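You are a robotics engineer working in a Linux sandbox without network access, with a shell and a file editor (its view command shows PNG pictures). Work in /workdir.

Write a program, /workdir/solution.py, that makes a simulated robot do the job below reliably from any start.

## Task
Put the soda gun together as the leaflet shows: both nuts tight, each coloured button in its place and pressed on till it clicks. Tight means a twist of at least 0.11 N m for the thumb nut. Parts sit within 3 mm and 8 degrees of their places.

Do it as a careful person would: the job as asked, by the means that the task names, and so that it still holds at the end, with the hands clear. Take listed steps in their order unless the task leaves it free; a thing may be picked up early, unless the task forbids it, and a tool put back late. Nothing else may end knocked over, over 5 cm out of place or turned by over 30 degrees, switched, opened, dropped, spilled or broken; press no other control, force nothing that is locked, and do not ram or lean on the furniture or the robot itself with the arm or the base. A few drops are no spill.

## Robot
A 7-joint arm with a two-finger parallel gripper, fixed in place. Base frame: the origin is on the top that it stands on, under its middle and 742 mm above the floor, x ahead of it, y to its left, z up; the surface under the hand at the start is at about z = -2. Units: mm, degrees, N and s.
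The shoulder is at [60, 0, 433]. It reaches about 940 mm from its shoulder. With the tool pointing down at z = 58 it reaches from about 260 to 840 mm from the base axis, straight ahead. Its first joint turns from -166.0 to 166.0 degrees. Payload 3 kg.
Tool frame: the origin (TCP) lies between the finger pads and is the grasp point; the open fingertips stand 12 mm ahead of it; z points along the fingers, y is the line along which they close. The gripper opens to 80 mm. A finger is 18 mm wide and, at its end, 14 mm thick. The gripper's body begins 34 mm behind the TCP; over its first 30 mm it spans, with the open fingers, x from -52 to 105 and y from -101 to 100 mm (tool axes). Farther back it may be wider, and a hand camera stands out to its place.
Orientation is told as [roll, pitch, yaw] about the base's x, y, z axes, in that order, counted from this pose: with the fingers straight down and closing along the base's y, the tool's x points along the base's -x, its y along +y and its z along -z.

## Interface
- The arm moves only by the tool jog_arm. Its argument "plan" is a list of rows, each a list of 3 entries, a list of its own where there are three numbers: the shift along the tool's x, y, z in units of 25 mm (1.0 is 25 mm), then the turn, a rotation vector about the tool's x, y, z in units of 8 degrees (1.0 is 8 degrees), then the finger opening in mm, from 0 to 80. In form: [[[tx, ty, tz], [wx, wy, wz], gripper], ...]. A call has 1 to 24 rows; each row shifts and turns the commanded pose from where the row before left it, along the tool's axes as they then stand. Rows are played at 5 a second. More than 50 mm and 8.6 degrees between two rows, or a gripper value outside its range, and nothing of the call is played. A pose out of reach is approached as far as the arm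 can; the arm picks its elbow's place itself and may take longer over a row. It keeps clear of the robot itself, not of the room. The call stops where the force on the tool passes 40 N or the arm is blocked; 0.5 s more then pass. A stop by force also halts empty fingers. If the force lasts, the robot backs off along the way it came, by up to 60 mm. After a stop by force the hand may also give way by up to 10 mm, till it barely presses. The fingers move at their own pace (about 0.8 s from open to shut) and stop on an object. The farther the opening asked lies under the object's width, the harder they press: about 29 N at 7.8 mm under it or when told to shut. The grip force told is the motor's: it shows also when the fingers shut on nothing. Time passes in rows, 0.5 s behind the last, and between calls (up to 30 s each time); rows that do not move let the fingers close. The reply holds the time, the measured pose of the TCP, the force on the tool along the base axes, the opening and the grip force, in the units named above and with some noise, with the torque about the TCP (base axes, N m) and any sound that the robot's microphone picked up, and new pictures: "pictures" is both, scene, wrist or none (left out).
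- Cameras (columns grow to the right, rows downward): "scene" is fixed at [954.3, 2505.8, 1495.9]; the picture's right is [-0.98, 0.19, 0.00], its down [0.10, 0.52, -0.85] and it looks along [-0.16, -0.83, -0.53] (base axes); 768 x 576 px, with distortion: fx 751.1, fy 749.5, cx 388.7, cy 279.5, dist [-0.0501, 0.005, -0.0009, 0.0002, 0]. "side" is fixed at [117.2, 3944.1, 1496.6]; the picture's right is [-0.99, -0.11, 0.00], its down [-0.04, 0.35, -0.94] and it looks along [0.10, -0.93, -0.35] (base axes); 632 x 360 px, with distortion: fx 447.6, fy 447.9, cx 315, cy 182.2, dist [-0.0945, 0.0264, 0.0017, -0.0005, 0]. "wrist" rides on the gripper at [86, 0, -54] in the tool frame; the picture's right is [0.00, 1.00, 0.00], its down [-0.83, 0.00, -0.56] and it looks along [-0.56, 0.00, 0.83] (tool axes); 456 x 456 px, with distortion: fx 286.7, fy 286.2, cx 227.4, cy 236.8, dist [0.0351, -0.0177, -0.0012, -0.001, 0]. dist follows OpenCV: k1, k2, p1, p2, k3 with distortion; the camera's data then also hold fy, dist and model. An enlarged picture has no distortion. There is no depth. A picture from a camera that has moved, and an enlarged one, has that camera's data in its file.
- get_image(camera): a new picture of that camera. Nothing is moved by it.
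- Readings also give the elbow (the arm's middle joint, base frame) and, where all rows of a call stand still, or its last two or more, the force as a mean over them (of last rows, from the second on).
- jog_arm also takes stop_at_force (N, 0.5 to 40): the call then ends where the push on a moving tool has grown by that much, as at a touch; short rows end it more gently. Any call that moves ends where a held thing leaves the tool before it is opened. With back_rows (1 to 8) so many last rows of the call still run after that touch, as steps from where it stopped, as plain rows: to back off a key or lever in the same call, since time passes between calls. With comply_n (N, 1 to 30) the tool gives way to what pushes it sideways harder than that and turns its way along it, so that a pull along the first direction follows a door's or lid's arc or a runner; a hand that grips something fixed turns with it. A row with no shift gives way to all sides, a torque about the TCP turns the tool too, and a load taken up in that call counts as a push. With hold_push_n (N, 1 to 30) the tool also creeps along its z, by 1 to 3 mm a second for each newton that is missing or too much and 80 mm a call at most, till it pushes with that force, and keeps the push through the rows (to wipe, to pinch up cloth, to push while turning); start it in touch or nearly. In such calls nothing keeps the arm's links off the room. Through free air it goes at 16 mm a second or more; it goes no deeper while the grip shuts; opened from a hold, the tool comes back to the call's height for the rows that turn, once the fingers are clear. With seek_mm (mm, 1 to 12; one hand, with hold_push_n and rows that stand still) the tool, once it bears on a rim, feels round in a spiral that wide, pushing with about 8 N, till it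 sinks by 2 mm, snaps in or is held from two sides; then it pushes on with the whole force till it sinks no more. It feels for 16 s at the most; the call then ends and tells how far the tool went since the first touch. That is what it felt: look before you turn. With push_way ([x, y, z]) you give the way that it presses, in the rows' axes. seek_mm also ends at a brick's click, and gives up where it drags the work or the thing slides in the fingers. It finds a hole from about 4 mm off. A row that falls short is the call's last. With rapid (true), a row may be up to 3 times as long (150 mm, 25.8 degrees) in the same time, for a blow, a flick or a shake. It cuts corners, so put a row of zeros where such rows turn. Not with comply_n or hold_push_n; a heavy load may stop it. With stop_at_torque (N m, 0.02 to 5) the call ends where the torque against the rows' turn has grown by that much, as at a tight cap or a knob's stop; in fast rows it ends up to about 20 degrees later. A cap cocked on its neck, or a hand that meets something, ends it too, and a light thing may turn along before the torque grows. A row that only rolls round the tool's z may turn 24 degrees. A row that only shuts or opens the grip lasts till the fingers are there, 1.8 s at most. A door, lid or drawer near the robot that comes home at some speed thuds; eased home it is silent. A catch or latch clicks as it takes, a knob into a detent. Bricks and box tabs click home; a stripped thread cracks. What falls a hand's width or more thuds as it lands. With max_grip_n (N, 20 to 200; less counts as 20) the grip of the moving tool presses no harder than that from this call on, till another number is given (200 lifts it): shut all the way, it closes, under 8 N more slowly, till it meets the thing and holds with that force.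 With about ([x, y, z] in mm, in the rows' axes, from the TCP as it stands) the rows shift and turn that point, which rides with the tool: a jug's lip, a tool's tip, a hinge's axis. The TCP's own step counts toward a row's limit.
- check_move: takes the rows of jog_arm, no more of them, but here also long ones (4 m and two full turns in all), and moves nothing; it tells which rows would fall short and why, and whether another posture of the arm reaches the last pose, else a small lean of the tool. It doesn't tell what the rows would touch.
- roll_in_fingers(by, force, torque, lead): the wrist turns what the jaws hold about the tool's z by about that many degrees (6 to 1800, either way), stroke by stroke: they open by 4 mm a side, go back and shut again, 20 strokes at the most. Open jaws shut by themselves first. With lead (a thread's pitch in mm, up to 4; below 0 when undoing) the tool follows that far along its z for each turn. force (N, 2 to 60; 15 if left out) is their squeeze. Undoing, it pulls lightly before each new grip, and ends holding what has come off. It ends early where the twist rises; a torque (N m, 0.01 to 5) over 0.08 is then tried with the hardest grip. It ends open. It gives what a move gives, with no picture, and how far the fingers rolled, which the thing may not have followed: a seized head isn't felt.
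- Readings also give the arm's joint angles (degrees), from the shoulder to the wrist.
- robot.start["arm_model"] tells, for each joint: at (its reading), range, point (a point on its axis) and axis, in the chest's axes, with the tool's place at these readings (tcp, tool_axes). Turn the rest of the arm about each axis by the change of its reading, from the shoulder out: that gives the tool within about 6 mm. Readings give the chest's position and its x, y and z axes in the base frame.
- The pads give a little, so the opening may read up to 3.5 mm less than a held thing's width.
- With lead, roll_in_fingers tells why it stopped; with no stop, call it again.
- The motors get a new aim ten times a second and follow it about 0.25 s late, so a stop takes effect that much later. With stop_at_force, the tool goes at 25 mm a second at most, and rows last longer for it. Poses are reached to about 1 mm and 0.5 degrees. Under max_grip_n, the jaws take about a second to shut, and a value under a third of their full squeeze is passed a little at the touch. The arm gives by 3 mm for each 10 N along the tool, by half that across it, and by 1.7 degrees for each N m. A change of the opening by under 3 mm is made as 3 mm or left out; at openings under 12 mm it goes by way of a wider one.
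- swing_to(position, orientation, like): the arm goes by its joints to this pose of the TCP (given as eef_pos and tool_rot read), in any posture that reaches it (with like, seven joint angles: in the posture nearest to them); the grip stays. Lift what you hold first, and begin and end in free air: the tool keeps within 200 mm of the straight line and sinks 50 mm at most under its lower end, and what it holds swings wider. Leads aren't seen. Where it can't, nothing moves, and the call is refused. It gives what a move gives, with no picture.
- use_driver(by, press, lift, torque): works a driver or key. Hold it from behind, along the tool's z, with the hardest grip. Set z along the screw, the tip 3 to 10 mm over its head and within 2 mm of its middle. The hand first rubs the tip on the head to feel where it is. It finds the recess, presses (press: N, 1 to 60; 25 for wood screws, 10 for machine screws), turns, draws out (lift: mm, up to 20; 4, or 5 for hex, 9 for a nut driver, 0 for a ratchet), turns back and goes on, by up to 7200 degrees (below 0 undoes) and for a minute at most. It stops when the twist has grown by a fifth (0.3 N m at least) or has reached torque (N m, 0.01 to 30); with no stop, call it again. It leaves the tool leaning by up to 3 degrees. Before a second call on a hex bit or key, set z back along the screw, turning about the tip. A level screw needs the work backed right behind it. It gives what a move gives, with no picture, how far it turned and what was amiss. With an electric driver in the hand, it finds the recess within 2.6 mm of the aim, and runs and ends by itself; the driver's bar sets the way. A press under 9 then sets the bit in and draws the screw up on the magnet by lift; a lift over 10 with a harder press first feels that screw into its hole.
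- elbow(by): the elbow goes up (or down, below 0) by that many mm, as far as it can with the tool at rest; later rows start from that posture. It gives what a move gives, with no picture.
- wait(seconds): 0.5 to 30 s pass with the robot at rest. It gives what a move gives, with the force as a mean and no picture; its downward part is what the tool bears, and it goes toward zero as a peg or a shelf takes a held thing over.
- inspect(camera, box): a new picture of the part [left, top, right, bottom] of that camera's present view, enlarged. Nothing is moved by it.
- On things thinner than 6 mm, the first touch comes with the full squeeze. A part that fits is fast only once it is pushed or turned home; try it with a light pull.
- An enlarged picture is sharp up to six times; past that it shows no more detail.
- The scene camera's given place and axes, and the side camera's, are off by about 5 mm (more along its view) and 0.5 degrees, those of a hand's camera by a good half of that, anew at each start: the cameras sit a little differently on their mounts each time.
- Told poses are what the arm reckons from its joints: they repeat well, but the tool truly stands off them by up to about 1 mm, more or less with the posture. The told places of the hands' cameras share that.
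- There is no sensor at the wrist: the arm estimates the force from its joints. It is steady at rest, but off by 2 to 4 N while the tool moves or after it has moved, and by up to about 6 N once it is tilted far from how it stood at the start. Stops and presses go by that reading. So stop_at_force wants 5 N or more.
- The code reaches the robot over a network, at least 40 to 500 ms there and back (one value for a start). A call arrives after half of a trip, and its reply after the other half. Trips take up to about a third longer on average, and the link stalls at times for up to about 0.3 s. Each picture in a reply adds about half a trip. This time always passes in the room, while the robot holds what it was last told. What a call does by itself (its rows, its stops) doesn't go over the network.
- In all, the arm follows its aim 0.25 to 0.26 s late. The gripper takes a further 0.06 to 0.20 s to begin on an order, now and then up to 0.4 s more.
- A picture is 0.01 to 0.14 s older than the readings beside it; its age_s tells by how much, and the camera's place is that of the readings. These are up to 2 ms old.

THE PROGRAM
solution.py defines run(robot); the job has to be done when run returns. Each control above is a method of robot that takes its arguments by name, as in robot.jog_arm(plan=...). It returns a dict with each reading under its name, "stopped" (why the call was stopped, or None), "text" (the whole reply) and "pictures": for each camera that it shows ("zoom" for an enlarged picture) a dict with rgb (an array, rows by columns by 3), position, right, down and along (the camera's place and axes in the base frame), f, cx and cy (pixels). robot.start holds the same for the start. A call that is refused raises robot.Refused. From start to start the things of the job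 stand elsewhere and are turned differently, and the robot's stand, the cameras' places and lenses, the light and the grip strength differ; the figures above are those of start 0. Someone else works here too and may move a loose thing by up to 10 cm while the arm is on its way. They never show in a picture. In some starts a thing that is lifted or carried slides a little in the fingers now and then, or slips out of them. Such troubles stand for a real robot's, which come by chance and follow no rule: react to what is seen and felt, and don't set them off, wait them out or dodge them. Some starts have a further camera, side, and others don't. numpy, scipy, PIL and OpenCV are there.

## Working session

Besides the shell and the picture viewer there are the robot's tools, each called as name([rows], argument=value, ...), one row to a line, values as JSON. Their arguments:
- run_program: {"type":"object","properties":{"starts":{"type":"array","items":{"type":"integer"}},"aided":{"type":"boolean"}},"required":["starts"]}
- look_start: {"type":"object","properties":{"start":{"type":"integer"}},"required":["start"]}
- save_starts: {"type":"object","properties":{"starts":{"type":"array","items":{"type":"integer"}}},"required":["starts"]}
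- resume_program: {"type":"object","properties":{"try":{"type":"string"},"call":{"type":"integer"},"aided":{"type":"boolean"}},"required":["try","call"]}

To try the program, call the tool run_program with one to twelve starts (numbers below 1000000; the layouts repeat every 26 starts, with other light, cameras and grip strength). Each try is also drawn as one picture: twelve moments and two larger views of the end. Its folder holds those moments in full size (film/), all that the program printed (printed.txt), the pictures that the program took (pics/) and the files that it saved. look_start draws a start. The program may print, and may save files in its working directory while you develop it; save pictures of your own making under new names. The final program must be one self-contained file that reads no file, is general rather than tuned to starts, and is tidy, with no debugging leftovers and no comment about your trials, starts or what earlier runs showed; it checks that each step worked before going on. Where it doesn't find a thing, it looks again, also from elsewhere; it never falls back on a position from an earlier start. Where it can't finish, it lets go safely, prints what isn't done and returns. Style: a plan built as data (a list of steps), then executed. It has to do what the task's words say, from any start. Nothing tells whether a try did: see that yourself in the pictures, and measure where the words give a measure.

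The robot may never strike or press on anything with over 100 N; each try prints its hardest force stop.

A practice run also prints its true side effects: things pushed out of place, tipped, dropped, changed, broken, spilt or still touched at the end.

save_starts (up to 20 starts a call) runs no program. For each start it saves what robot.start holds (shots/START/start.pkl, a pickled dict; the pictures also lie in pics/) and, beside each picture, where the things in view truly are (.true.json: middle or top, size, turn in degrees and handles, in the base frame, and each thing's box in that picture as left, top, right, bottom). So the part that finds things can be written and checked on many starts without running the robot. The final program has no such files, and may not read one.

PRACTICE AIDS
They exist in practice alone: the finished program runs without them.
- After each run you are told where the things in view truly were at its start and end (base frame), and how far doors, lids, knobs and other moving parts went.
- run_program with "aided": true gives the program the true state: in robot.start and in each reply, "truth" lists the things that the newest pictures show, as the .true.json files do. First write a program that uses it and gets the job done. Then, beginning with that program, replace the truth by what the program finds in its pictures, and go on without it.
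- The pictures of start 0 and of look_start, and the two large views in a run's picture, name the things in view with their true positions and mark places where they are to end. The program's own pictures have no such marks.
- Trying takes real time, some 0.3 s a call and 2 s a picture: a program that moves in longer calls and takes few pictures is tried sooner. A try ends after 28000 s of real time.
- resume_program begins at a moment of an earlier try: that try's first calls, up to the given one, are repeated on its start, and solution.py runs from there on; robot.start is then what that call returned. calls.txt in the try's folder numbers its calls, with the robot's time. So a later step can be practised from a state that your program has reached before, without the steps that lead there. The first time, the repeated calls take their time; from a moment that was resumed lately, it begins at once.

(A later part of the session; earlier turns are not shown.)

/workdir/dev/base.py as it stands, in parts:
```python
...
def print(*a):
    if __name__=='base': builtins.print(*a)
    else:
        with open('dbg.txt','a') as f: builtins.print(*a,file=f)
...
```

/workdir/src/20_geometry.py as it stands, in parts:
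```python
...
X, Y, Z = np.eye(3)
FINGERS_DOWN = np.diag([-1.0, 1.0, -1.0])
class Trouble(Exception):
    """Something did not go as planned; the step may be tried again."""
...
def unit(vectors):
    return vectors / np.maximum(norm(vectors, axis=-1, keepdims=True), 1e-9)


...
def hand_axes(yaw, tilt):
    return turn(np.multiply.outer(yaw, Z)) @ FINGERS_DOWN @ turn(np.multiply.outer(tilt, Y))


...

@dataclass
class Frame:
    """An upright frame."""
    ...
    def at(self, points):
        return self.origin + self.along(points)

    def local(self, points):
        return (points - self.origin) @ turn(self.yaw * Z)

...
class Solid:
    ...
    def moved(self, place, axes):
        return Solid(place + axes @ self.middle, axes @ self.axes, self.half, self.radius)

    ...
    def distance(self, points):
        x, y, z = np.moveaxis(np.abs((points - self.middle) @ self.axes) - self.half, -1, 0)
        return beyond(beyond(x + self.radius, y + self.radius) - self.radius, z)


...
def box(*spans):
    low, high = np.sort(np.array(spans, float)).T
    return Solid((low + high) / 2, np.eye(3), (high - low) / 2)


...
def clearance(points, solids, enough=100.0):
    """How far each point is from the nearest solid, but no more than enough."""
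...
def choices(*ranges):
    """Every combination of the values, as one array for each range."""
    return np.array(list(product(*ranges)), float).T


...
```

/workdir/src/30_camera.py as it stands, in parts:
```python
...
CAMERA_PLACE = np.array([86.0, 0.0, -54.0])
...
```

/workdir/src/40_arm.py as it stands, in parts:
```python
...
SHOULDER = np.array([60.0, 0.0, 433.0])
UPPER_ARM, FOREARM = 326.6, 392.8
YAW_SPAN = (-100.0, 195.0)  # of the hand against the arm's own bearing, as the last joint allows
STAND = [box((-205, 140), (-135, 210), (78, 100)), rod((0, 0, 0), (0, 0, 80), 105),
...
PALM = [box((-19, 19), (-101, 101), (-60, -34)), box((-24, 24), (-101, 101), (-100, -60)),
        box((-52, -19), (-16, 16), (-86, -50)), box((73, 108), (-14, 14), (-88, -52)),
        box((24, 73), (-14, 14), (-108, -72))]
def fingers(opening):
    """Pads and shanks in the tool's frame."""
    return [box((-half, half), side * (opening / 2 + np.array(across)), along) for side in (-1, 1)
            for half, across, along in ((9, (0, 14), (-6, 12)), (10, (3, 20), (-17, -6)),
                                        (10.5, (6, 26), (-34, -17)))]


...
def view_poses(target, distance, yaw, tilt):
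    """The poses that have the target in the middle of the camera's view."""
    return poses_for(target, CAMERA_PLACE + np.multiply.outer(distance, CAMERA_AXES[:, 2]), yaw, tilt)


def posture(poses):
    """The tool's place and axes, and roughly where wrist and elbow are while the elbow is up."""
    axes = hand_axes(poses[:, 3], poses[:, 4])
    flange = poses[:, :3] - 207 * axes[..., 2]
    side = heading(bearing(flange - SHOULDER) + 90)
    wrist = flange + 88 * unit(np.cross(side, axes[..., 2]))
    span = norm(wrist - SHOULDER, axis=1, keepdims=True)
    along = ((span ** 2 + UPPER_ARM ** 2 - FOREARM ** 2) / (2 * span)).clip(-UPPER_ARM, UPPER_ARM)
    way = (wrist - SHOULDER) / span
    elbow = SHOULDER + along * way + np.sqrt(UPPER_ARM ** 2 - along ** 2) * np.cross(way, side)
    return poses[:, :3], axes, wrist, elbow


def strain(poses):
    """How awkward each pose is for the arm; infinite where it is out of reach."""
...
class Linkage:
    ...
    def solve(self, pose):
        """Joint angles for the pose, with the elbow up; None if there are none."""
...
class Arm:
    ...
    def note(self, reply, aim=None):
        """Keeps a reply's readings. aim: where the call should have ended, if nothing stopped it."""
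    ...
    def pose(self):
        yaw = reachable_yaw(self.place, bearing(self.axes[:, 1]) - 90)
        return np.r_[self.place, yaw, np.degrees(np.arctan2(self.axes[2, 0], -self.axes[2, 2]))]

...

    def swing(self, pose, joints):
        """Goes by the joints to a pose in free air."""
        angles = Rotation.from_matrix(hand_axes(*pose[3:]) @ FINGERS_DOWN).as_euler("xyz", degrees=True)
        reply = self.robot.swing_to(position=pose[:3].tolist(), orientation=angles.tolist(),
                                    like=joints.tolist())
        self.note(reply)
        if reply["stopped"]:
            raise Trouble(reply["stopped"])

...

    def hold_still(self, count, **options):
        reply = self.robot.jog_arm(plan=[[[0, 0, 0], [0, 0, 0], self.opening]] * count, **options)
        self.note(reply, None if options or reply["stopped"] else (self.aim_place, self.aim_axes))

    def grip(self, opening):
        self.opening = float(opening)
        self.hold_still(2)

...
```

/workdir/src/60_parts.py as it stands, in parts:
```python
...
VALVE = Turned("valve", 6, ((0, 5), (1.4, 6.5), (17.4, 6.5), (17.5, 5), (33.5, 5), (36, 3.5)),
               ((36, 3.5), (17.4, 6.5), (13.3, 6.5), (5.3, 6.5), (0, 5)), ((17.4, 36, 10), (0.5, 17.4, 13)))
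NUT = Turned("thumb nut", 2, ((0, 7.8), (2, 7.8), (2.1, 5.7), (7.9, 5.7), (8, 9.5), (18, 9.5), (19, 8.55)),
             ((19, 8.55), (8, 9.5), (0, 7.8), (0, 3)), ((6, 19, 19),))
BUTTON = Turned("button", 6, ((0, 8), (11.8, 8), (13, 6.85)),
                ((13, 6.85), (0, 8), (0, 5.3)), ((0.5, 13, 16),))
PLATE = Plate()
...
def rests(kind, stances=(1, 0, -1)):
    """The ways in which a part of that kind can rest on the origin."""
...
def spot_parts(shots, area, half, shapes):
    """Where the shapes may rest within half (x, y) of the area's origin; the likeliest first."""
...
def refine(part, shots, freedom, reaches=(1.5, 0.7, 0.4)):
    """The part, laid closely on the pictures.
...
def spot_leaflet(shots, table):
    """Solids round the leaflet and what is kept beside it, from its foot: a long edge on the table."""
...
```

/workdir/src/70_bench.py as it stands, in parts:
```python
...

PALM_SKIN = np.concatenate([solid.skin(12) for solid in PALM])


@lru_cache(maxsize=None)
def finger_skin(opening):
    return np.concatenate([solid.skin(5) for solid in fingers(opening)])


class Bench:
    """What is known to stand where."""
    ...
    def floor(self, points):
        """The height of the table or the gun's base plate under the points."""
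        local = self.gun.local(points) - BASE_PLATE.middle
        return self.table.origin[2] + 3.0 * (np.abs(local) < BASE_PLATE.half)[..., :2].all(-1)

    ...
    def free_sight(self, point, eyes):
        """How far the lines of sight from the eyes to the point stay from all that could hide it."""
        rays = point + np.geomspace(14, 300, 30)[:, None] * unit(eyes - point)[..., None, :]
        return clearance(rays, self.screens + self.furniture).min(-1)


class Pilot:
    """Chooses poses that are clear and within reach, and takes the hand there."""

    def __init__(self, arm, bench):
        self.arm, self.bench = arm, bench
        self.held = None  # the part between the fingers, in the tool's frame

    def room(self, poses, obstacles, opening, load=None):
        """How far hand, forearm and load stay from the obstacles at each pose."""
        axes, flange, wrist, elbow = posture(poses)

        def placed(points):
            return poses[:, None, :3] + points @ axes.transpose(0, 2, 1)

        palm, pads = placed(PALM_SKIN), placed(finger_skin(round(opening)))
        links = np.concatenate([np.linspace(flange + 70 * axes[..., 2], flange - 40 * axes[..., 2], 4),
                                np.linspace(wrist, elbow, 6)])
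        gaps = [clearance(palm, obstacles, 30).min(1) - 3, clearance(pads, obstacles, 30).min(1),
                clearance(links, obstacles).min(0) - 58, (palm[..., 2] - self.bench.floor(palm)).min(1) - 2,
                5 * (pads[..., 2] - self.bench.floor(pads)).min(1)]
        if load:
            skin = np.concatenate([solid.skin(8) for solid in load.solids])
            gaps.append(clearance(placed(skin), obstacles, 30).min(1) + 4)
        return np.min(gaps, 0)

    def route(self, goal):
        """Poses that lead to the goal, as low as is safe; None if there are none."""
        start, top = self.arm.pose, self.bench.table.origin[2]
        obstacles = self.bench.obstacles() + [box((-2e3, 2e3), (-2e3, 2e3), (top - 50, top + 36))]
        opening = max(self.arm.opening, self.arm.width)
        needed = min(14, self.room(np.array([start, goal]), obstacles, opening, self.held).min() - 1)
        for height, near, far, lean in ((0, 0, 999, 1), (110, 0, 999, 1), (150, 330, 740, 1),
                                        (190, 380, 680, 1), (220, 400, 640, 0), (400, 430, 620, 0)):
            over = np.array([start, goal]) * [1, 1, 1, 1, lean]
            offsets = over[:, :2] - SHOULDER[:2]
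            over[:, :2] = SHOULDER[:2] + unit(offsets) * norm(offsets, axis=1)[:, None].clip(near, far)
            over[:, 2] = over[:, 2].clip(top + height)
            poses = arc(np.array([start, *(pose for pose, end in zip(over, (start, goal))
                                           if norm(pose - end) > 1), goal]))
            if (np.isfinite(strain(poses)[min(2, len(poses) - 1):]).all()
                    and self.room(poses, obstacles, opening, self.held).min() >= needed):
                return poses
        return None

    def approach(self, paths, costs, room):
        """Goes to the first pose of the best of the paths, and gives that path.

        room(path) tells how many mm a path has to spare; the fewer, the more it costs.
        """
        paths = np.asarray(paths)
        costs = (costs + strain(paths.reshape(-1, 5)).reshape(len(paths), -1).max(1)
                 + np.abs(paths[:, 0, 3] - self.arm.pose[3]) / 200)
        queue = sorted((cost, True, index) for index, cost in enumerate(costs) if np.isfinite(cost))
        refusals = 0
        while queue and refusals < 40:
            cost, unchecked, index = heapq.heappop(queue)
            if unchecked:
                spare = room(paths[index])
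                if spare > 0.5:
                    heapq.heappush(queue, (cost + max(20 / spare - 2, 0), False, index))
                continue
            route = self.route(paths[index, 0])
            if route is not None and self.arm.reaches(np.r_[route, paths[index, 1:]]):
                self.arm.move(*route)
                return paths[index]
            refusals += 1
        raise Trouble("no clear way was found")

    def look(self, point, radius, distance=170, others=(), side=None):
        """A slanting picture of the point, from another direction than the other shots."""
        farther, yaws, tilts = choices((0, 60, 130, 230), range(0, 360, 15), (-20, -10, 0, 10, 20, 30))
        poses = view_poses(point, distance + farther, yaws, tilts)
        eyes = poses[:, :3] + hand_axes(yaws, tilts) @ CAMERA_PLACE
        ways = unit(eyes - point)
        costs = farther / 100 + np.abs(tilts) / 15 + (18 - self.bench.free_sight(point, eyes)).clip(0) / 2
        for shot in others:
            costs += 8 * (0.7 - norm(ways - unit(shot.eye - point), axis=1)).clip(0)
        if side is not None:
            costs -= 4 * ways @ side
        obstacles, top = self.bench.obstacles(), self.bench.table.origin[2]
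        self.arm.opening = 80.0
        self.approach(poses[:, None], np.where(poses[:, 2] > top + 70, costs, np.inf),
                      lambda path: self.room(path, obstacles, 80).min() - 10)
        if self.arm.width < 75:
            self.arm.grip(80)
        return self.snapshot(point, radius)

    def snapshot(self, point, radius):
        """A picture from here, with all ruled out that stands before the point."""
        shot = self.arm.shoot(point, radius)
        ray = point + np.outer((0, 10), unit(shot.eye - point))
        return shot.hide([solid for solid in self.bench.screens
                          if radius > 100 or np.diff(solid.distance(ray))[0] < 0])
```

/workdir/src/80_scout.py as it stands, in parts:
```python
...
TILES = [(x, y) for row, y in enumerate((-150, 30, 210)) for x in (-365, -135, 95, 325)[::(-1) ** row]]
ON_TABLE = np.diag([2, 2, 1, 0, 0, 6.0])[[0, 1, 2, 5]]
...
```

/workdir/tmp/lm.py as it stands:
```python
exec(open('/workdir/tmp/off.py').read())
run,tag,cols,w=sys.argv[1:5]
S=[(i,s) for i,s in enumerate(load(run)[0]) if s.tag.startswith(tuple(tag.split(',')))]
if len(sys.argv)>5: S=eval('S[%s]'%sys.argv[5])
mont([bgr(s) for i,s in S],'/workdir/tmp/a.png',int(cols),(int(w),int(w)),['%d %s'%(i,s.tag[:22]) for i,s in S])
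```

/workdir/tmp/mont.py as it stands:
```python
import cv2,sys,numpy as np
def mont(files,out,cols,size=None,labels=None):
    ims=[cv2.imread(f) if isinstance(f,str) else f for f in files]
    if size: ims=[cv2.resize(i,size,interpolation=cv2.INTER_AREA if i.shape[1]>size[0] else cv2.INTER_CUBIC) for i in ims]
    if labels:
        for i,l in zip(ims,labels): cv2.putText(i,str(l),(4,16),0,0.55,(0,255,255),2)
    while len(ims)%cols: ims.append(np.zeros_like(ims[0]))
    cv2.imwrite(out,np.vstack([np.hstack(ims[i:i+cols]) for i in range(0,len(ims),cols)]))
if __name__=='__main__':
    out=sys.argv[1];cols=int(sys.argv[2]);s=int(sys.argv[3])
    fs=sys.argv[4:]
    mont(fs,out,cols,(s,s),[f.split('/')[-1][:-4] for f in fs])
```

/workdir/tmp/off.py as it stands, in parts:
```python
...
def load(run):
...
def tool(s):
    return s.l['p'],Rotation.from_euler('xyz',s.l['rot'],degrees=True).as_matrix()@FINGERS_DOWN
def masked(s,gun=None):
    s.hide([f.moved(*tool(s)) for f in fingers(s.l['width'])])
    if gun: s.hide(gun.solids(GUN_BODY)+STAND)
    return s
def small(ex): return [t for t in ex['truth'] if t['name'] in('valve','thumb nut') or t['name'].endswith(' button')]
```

```bash
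cd /workdir && ls runs/019_start12/film runs/019_start12/pics; python3 -c "
from PIL import Image
import glob
for f in sorted(glob.glob('runs/019_start12/film/*'))[:3]: print(f, Image.open(f).size if f.endswith(('png','jpg')) else open(f).read()[:400])
"; ls shots | head -40
```

```text
runs/019_start12/film:
00_0s.png
01_0s.png
02_10s.png
03_10s.png
04_10s.png
05_16s.png
06_16s.png
07_21s.png
08_21s.png
09_21s.png
10_22s.png
11_22s.png

runs/019_start12/pics:
000_scene.json
000_scene.png
000_side.json
000_side.png
000_wrist.json
000_wrist.png
runs/019_start12/film/00_0s.png (640, 400)
runs/019_start12/film/01_0s.png (640, 400)
runs/019_start12/film/02_10s.png (640, 400)
0
1
10
104
11
119
12
13
14
15
16
17
18
19
2
20
21
22
23
24
25
26
3
4
41
47
49
5
52
6
67
7
73
75
78
8
9
93
```

View /workdir/runs/019_start12/film.png

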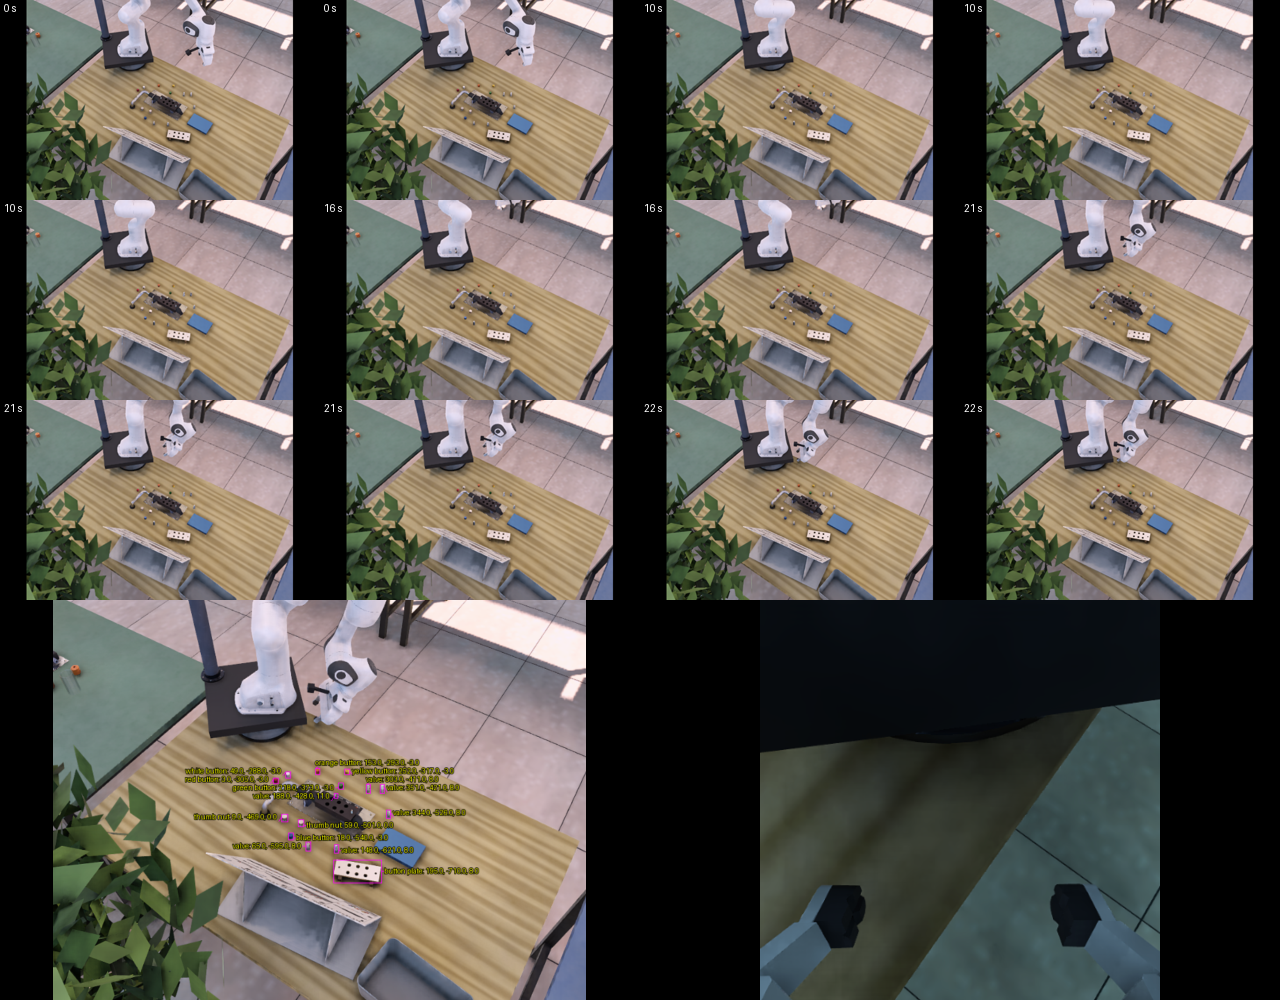

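```bash
cd /workdir && python3 - <<'EOF'
import re
p='src/40_arm.py'; s=open(p).read()
old=s[s.index('    def swing(self, pose, joints):'):s.index('    def hold_still')]
new='''    def swing(self, goal):
        """Goes to these joint angles through free air, in legs that are nearly straight."""
        legs = int(np.abs((goal - self.joints) * LEVERS).max() / 50) + 1
        for joints in np.linspace(self.joints, goal, legs + 1)[1:]:
            (place,), (axes,), _, _ = self.linkage.posture(joints[None])
            angles = Rotation.from_matrix(axes @ FINGERS_DOWN).as_euler("xyz", degrees=True)
            reply = self.robot.swing_to(position=place.tolist(), orientation=angles.tolist(),
                                        like=joints.tolist())
            self.note(reply, None if reply["stopped"] else (place, axes))
            if reply["stopped"]:
                raise Trouble(reply["stopped"])

'''
s=s.replace(old,new)
s=s.replace('YAW_SPAN =','LEVERS = np.array([1, 1, 1, 0.7, 0.4, 0.4, 0.15])  # how much each joint moves the hand\nYAW_SPAN =',1)
open(p,'w').write(s)

p='src/20_geometry.py'; s=open(p).read()
s=s.replace('''@dataclass
class Frame:''','''def stations(stops, spacing):
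    """The stops, with rows put between them so that no value changes by more than its spacing."""
    return np.concatenate([np.linspace(one, other, int(np.abs((other - one) / spacing).max()) + 2)
                           for one, other in zip(stops, stops[1:])])


@dataclass
class Frame:''',1)
open(p,'w').write(s)

p='src/70_bench.py'; s=open(p).read()
old=s[s.index('class Pilot:'):s.index('    def snapshot')]
new='''class Pilot:
    """Chooses poses that are clear and within reach, and takes the hand there."""

    def __init__(self, arm, bench):
        self.arm, self.bench = arm, bench
        self.held = None  # the part between the fingers, in the tool's frame

    def room(self, postures, obstacles, opening, load=None):
        """How far hand, forearm and load stay from the obstacles in all these postures."""
        place, axes, wrist, elbow = postures

        def placed(points):
            return place[:, None] + points @ axes.transpose(0, 2, 1)

        palm, pads = placed(PALM_SKIN), placed(finger_skin(round(opening)))
        links = np.concatenate([np.linspace(place - 137 * axes[..., 2], place - 247 * axes[..., 2], 4),
                                np.linspace(wrist, elbow, 6)])
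        gaps = [clearance(palm, obstacles, 30) - 3, clearance(pads, obstacles, 30),
                clearance(links, obstacles) - 58, palm[..., 2] - self.bench.floor(palm) - 2,
                6 * (pads[..., 2] - self.bench.floor(pads)), links[..., 2] - self.bench.floor(links) - 58]
        if load:
            skin = np.concatenate([solid.skin(8) for solid in load.solids])
            gaps.append(clearance(placed(skin), obstacles, 30) + 6)
        return min(gap.min() for gap in gaps)

    def route(self, goal):
        """Joint angles that lead to the goal, as low as is safe; None if there are none."""
        start, top, linkage = self.arm.pose, self.bench.table.origin[2], self.arm.linkage
        obstacles = self.bench.obstacles() + [box((-2e3, 2e3), (-2e3, 2e3), (top - 200, top + 40))]

        def room(joints):
            return self.room(linkage.posture(joints), obstacles, self.arm.width, self.held)

        first, last = self.arm.joints, linkage.solve(goal)
        needed = min(20, room(np.array([first, last])) - 1)
        for height, near, far, lean in DETOURS:
            over = np.array([start, goal]) * [1, 1, 1, 1, lean]
            offsets = over[:, :2] - SHOULDER[:2]
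            over[:, :2] = SHOULDER[:2] + unit(offsets) * norm(offsets, axis=1)[:, None].clip(near, far)
            over[:, 2] = over[:, 2].clip(top + height)
            stops = [linkage.solve(pose) for pose, end in zip(over, (start, goal)) if norm(pose - end) > 1]
            if all(stop is not None for stop in stops):
                if room(stations([first, *stops, last], 2 / LEVERS)) >= needed:
                    return [*stops, last]
        return None

    def approach(self, paths, costs, room):
        """Goes to the first pose of the best of the paths, and gives that path's index.

        room(index) tells how many mm a path has to spare; the fewer, the more it costs.
        """
        costs = (costs + strain(paths.reshape(-1, 5)).reshape(len(paths), -1).max(1)
                 + np.abs(paths[:, 0, 3] - self.arm.pose[3]) / 200)
        queue = sorted((cost, True, index) for index, cost in enumerate(costs) if np.isfinite(cost))
        refusals = 0
        while queue and refusals < 60:
            cost, unchecked, index = heapq.heappop(queue)
            if unchecked:
                spare = room(index)
                if spare > 0.5:
                    heapq.heappush(queue, (cost + max(20 / spare - 2, 0), False, index))
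                continue
            solved = all(self.arm.linkage.solve(pose) is not None for pose in paths[index])
            route = solved and self.route(paths[index, 0])
            if route:
                for joints in route:
                    self.arm.swing(joints)
                return index
            refusals += 1
        raise Trouble("no clear way was found")

    def look(self, point, radius, distance, others=(), side=None):
        """A slanting picture of the point, from another direction than the other shots."""
        farther, yaws, tilts = choices((0, 60, 130, 230), range(0, 360, 15), (-20, -10, 0, 10, 20, 30))
        poses = view_poses(point, distance + farther, yaws, tilts)
        eyes = eyes_at(poses)
        ways = unit(eyes - point)
        costs = farther / 100 + np.abs(tilts) / 15 + (18 - self.bench.free_sight(point, eyes)).clip(0) / 2
        for shot in others:
            costs += 8 * (0.7 - norm(ways - unit(shot.eye - point), axis=1)).clip(0)
        if side is not None:
            costs -= 4 * ways @ side
        if self.arm.width < 75:
            self.arm.grip(80)
        obstacles, top = self.bench.obstacles(), self.bench.table.origin[2]
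        self.approach(poses[:, None], np.where(poses[:, 2] > top + 70, costs, np.inf),
                      lambda index: self.room(posture(poses[[index]]), obstacles, 80) - 10)
        return self.snapshot(point, radius)

'''
s=s.replace(old,new)
s=s.replace('''for solid in PALM])
''','''for solid in PALM])
# Ever wider ways round: least height, least and greatest radius, share of the tilt that is kept.
DETOURS = ((0, 0, 999, 1), (120, 0, 999, 1), (160, 330, 740, 1), (200, 380, 680, 1), (230, 400, 640, 0),
           (400, 430, 620, 0))
''',1)
open(p,'w').write(s)

p='src/40_arm.py'; s=open(p).read()
s=s.replace('''def posture(poses):''','''def eyes_at(poses):
    return poses[:, :3] + hand_axes(poses[:, 3], poses[:, 4]) @ CAMERA_PLACE


def posture(poses):''',1)
open(p,'w').write(s)

p='src/60_parts.py'; s=open(p).read()
s=s.replace('> 1900','> 900')
open(p,'w').write(s)
EOF
cat > tmp/s1.py <<'EOF'
exec(open('/workdir/tmp/off.py').read())
for run in sys.argv[1:]:
    S,ex,gun=load(run); bench=Bench(gun); table=bench.table
    W=[masked(s,gun) for s in S if s.tag=='wide']; bench.furniture=spot_leaflet(W,table)
    T=[masked(s,gun) for s in S if s.tag=='tile']; print(run,len(T))
    tr=small(ex)+[t for t in ex['truth'] if t['name']=='button plate']; C=np.array([t['centre'] for t in tr])
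    for name,shapes in (('stand',[p for k in (VALVE,NUT,BUTTON) for p in rests(k,(1,))]),('lying',[p for k in (VALVE,NUT,BUTTON) for p in rests(k,(0,))]),('plate',rests(PLATE))):
        t0=time.time(); G=[]
        for i,tile in enumerate(TILES):
            G+=spot_parts([T[i],T[23-i]],Frame(table.at([*tile,0]),table.yaw),(118,93),shapes)
        G.sort(key=lambda p:-p.score); print(name,len(G),'%.1fs'%(time.time()-t0))
        out=[]
        K=[]
        for g in G:
            if any(norm((g.middle-k.middle)[:2])<14 for k in K): continue
            K.append(g)
        for g in K[:24 if name=='stand' else 6]:
            d=norm(C[:,:2]-g.middle[:2],axis=1); j=d.argmin()
            out.append('%s %.2f %s'%(g.kind.name[:3],g.score,('=%s %.1f'%(tr[j]['name'][:3],d[j])) if d[j]<12 else 'X(%d,%d)'%tuple(gun.local(g.middle)[:2])))
        print('   '+' | '.join(out))
EOF
python3 tmp/s1.py 018_start26 018_start32 018_start67
```

```text
018_start26 24
stand 66 1.6s
   but 0.63 =blu 0.3 | but 0.57 =whi 0.7 | but 0.53 =ora 0.8 | but 0.51 =gre 1.3 | but 0.49 =yel 1.0 | but 0.49 =red 0.2 | thu 0.48 =thu 1.4 | thu 0.44 =thu 0.4 | but 0.43 X(248,8) | but 0.43 X(158,13) | but 0.42 X(251,56) | but 0.41 X(162,60) | but 0.41 X(204,10) | val 0.40 =val 0.5 | val 0.40 =val 1.4 | but 0.40 X(207,59) | val 0.37 =val 0.7 | val 0.37 =val 1.7 | val 0.35 =val 2.3 | but 0.33 X(-213,-123) | thu 0.32 X(-108,15) | val 0.31 =val 1.4 | thu 0.28 X(-88,9) | but 0.28 X(-22,-42)
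lying 175 18.3s
   but 0.34 =ora 2.4 | but 0.34 X(85,-19) | but 0.34 =blu 3.0 | but 0.33 =gre 2.3 | but 0.32 X(82,-5) | but 0.32 X(-212,-125)
plate 3 30.7s
   but 0.37 =but 1.1 | but 0.20 X(123,-130) | but 0.20 X(176,-118)
018_start32 24
stand 83 1.0s
   but 0.65 =blu 1.5 | but 0.63 =ora 1.2 | but 0.61 =yel 1.4 | but 0.57 =gre 1.3 | but 0.56 =red 2.0 | but 0.50 =whi 0.9 | val 0.47 =val 0.9 | thu 0.45 =thu 0.9 | thu 0.44 =thu 2.3 | but 0.44 X(229,33) | val 0.43 =val 0.7 | val 0.42 =val 0.1 | but 0.41 X(274,32) | but 0.40 X(230,-14) | but 0.40 X(274,-14) | but 0.40 X(185,33) | but 0.38 X(184,-15) | val 0.38 =val 1.5 | val 0.37 =val 1.0 | thu 0.31 X(-210,-128) | but 0.31 X(-44,41) | but 0.29 X(-208,-113) | val 0.27 =val 0.6 | but 0.27 X(7,39)
lying 178 19.5s
   but 0.39 =blu 0.5 | but 0.37 X(-207,-112) | but 0.36 =red 1.5 | but 0.35 =val 4.1 | but 0.35 =whi 0.2 | but 0.33 =ora 0.5
plate 14 41.3s
   but 0.44 =but 1.5 | but 0.28 X(133,-104) | but 0.26 X(85,-125) | but 0.21 X(91,-108) | but 0.21 X(102,-134) | but 0.20 X(120,-139)
018_start67 24
stand 81 1.2s
   but 0.61 =red 0.7 | but 0.59 =ora 0.7 | but 0.57 =gre 1.9 | but 0.56 =blu 1.6 | but 0.56 =yel 1.2 | thu 0.54 =thu 1.1 | but 0.52 =whi 1.5 | thu 0.48 =thu 0.7 | val 0.48 =val 1.1 | val 0.43 =val 0.6 | val 0.43 =val 1.4 | val 0.40 =val 1.4 | but 0.34 X(-106,16) | but 0.32 X(-5,44) | but 0.31 X(-6,63) | but 0.31 X(-40,44) | but 0.30 X(-40,65) | val 0.30 X(-20,-21) | but 0.30 X(23,-19) | val 0.29 X(0,-21) | but 0.28 X(-198,-112) | but 0.28 X(32,66) | thu 0.28 X(-88,8) | thu 0.27 X(-214,-121)
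lying 264 14.9s
   but 0.41 =whi 2.0 | but 0.39 X(81,-9) | but 0.35 =yel 2.1 | val 0.34 X(5,-20) | but 0.33 =gre 1.6 | val 0.33 X(-15,-21)
plate 10 29.7s
   but 0.46 =but 1.2 | but 0.25 X(162,-116) | but 0.25 X(108,-119) | but 0.21 X(120,-106) | but 0.20 X(-105,-12) | but 0.20 X(147,-104)
```

```bash
cd /workdir && cat > tmp/s2.py <<'EOF'
exec(open('/workdir/tmp/off.py').read())
def hide(s,bench,point,radius=50):
    s.hide([f.moved(*tool(s)) for f in fingers(s.l['width'])])
    ray = point + np.outer((0, 10), unit(s.eye - point))
    return s.hide([solid for solid in bench.screens if radius > 100 or np.diff(solid.distance(ray))[0] < 0])
for run in sys.argv[1:]:
    S,ex,gun=load(run); bench=Bench(gun); table=bench.table
    tags=list(dict.fromkeys(s.tag for s in S if s.tag.startswith('close') and 'plate' not in s.tag))
    t0=time.time()
    for tag in sorted(tags):
        c=np.array(tag.split(':')[2].split(','),float); P=[hide(s,bench,c) for s in S if s.tag==tag]
        if len(P)<2: continue
        area=Frame(np.r_[c[:2],bench.floor(c)],0); out=[]
        for k in (VALVE,NUT,BUTTON):
            for st in (1,-1,0):
                G=spot_parts(P,area,(10,10),rests(k,(st,)))
                if G:
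                    r=refine(G[0],P,ON_TABLE); out.append((r.score,'%s%+d %.2f/%.2f z%+.1f'%(k.name[0],st,G[0].score,r.score,r.middle[2]-G[0].middle[2])))
        print('%-10s'%tag.split(':')[1][:9],' | '.join(o for _,o in sorted(out)[::-1][:4]))
    print(time.time()-t0)
EOF
python3 tmp/s2.py 018_start26 018_start32 018_start67
```

```text
blue butt  b+1 0.61/0.79 z-0.1 | b-1 0.39/0.52 z-1.5 | b+0 0.38/0.34 z-1.3 | v+1 0.19/0.16 z-0.6
green but  b+1 0.62/0.78 z+0.2 | b-1 0.36/0.47 z-1.3 | b+0 0.32/0.31 z-1.4 | v+1 0.19/0.19 z-2.3
none       
none       t-1 0.29/0.40 z+0.7 | t+0 0.23/0.36 z+2.0 | b+0 0.24/0.28 z-0.5 | b+1 0.21/0.27 z-0.1
none       
none       b+0 0.27/0.29 z-0.9 | t+0 0.19/0.24 z-1.2 | v+0 0.19/0.17 z-0.4
orange bu  b+1 0.60/0.79 z+0.3 | b-1 0.43/0.55 z-0.8 | b+0 0.27/0.22 z-0.5 | v+1 0.23/0.21 z+0.0
red butto  b+1 0.60/0.78 z-0.1 | b-1 0.33/0.48 z-1.4 | b+0 0.32/0.31 z-0.3 | t+1 0.21/0.21 z-1.1
thumb nut  t+1 0.46/0.59 z+0.3 | b-1 0.19/0.33 z+1.0 | b+1 0.18/0.27 z+3.1 | t-1 0.26/0.25 z-0.8
thumb nut  t+1 0.43/0.63 z+0.2 | b+0 0.21/0.30 z+0.2 | t-1 0.24/0.25 z+1.1 | b+1 0.18/0.18 z+0.6
valve      v+1 0.47/0.72 z+0.5 | b+0 0.23/0.37 z+0.6 | b+1 0.22/0.32 z+1.2 | b-1 0.22/0.29 z+0.8
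valve      v+1 0.41/0.74 z+0.1 | b-1 0.23/0.38 z-0.2 | b+0 0.23/0.34 z+2.0 | b+1 0.24/0.29 z+1.2
valve      v+1 0.43/0.74 z+0.4 | b+0 0.22/0.34 z+1.6 | v-1 0.22/0.27 z+0.1 | b-1 0.21/0.26 z+0.7
valve      v+1 0.38/0.73 z+0.4 | b+0 0.22/0.37 z-1.0 | v-1 0.21/0.23 z-0.5
valve      v+1 0.44/0.75 z+0.5 | b+0 0.26/0.39 z+1.1 | v-1 0.25/0.32 z-2.0 | b-1 0.23/0.30 z+1.7
valve      v+1 0.39/0.79 z+0.6 | b+0 0.21/0.40 z+2.7 | b+1 0.19/0.31 z+2.2 | v-1 0.23/0.27 z-1.6
white but  b+1 0.58/0.89 z+0.2 | b-1 0.38/0.64 z-1.1 | b+0 0.30/0.37 z-0.6 | t-1 0.20/0.23 z-0.0
yellow bu  b+1 0.62/0.84 z-0.1 | b-1 0.37/0.53 z-1.4 | b+0 0.29/0.24 z-0.0 | v+1 0.19/0.24 z-0.2
6.666461229324341
blue butt  b+1 0.64/0.61 z-0.1 | b-1 0.37/0.42 z-1.4 | b+0 0.38/0.38 z-0.5 | t+0 0.19/0.23 z-0.1
green but  b+1 0.56/0.66 z+0.4 | b-1 0.36/0.41 z-0.7 | b+0 0.29/0.22 z-0.4 | v-1 0.19/0.20 z+0.1
none       t-1 0.27/0.31 z-0.7 | b+0 0.20/0.28 z+0.1 | t+1 0.20/0.24 z-0.4 | t+0 0.20/0.23 z+1.5
none       b+1 0.28/0.23 z-0.9 | b+0 0.22/0.18 z-0.3 | v+0 0.18/0.17 z+0.5 | b-1 0.22/0.14 z+0.1
none       b+0 0.25/0.22 z+1.1 | t+0 0.18/0.21 z-0.2
none       v-1 0.19/0.33 z-0.0 | b-1 0.26/0.32 z+0.1 | t+0 0.34/0.31 z+0.1 | v+0 0.22/0.31 z+0.1
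orange bu  b+1 0.62/0.83 z+0.6 | b-1 0.42/0.56 z-0.6 | b+0 0.34/0.30 z-0.7 | v+1 0.22/0.20 z-3.6
red butto  b+1 0.53/0.53 z+0.5 | b-1 0.38/0.41 z-1.3 | b+0 0.31/0.35 z-0.8 | t-1 0.24/0.20 z-1.3
thumb nut  t+1 0.44/0.53 z-0.2 | b-1 0.21/0.31 z+0.9 | b+1 0.20/0.29 z+2.8 | b+0 0.18/0.28 z+1.1
thumb nut  t+1 0.45/0.59 z-0.2 | b+1 0.19/0.31 z+2.3 | b-1 0.22/0.30 z+0.9 | b+0 0.19/0.27 z+0.4
valve      v+1 0.31/0.48 z+0.0 | b+0 0.24/0.29 z-0.3 | t+0 0.20/0.26 z+1.1 | v-1 0.19/0.22 z+0.7
valve      v+1 0.50/0.75 z-0.1 | b+0 0.26/0.38 z-0.1 | b-1 0.21/0.31 z+0.2 | b+1 0.23/0.26 z-0.2
valve      v+1 0.45/0.55 z-0.2 | b+0 0.22/0.33 z+1.0 | v-1 0.24/0.27 z+0.2 | b-1 0.22/0.26 z+1.2
valve      v+1 0.43/0.71 z+0.1 | b+0 0.27/0.37 z+1.0 | b-1 0.20/0.31 z+0.4 | v-1 0.25/0.29 z-0.8
valve      v+1 0.40/0.73 z+0.1 | b-1 0.20/0.32 z+1.8 | b+0 0.28/0.29 z-0.1 | b+1 0.22/0.26 z+1.5
valve      v+1 0.40/0.59 z-0.5 | b-1 0.20/0.34 z+1.6 | b+0 0.19/0.32 z+1.7 | b+1 0.18/0.28 z+1.1
white but  b+1 0.59/0.75 z-0.6 | b-1 0.36/0.52 z-1.9 | b+0 0.31/0.37 z+0.0 | t+1 0.20/0.19 z-1.9
yellow bu  b+1 0.63/0.88 z-0.3 | b-1 0.38/0.58 z-1.5 | b+0 0.34/0.36 z+0.5 | t-1 0.23/0.24 z+1.8
6.742483854293823
blue butt  b+1 0.38/0.54 z-0.9 | b-1 0.25/0.38 z-1.6 | b+0 0.30/0.29 z+0.5 | t+0 0.19/0.20 z+1.1
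green but  b+1 0.57/0.66 z+0.8 | b-1 0.40/0.44 z-0.5 | b+0 0.35/0.32 z-1.4 | t+1 0.19/0.17 z-0.7
none       t+0 0.25/0.46 z+1.5 | b+0 0.29/0.39 z+0.4 | t-1 0.26/0.34 z+0.9 | t+1 0.26/0.29 z-0.1
none       
none       b+0 0.19/0.31 z-0.7
none       b+0 0.23/0.45 z-0.5
orange bu  b+1 0.65/0.66 z+0.3 | b-1 0.40/0.44 z-0.9 | b+0 0.33/0.34 z-0.9 | t-1 0.20/0.18 z+0.7
red butto  b+1 0.55/0.51 z+0.9 | b-1 0.36/0.43 z-1.8 | b+0 0.36/0.29 z-0.8 | t+0 0.20/0.19 z-0.4
thumb nut  t+1 0.48/0.52 z-0.1 | b-1 0.20/0.35 z+0.9 | b+1 0.18/0.30 z+2.7 | t-1 0.22/0.20 z-0.1
thumb nut  t+1 0.50/0.58 z-0.6 | b+1 0.23/0.29 z+1.8 | b-1 0.21/0.27 z+0.4 | t-1 0.24/0.25 z-2.2
valve      v+1 0.39/0.58 z-0.5 | b+0 0.24/0.44 z+1.2 | v-1 0.21/0.31 z-0.5 | b+1 0.20/0.29 z+1.1
valve      v+1 0.45/0.57 z-0.4 | b+0 0.28/0.34 z+0.2 | b-1 0.23/0.29 z+1.1 | v-1 0.24/0.24 z-2.0
valve      v+1 0.48/0.53 z-1.0 | b+0 0.28/0.34 z+0.0 | b-1 0.24/0.30 z+1.7 | v-1 0.23/0.27 z-2.0
valve      v+0 0.32/0.88 z-0.2 | b+0 0.28/0.30 z+0.3 | b-1 0.22/0.28 z-0.3 | b+1 0.22/0.21 z+0.0
valve      v+1 0.32/0.52 z-1.6 | b+0 0.26/0.40 z+0.2 | b-1 0.24/0.33 z+2.0 | b+1 0.24/0.31 z+1.2
valve      v+1 0.48/0.74 z-0.5 | b+0 0.32/0.41 z-0.1 | b-1 0.23/0.30 z+0.3 | v-1 0.23/0.25 z-0.7
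white but  b+1 0.56/0.86 z-0.3 | b+0 0.31/0.38 z-0.7 | b-1 0.36/0.37 z+0.2 | t-1 0.20/0.21 z+0.7
yellow bu  b+1 0.60/0.61 z+0.1 | b-1 0.42/0.43 z-1.1 | b+0 0.34/0.37 z-1.0 | v+1 0.21/0.23 z-1.8
6.429532051086426
```

```bash
cd /workdir && python3 tmp/lm.py 018_start67 close 10 150
```

```text
(no output)
```

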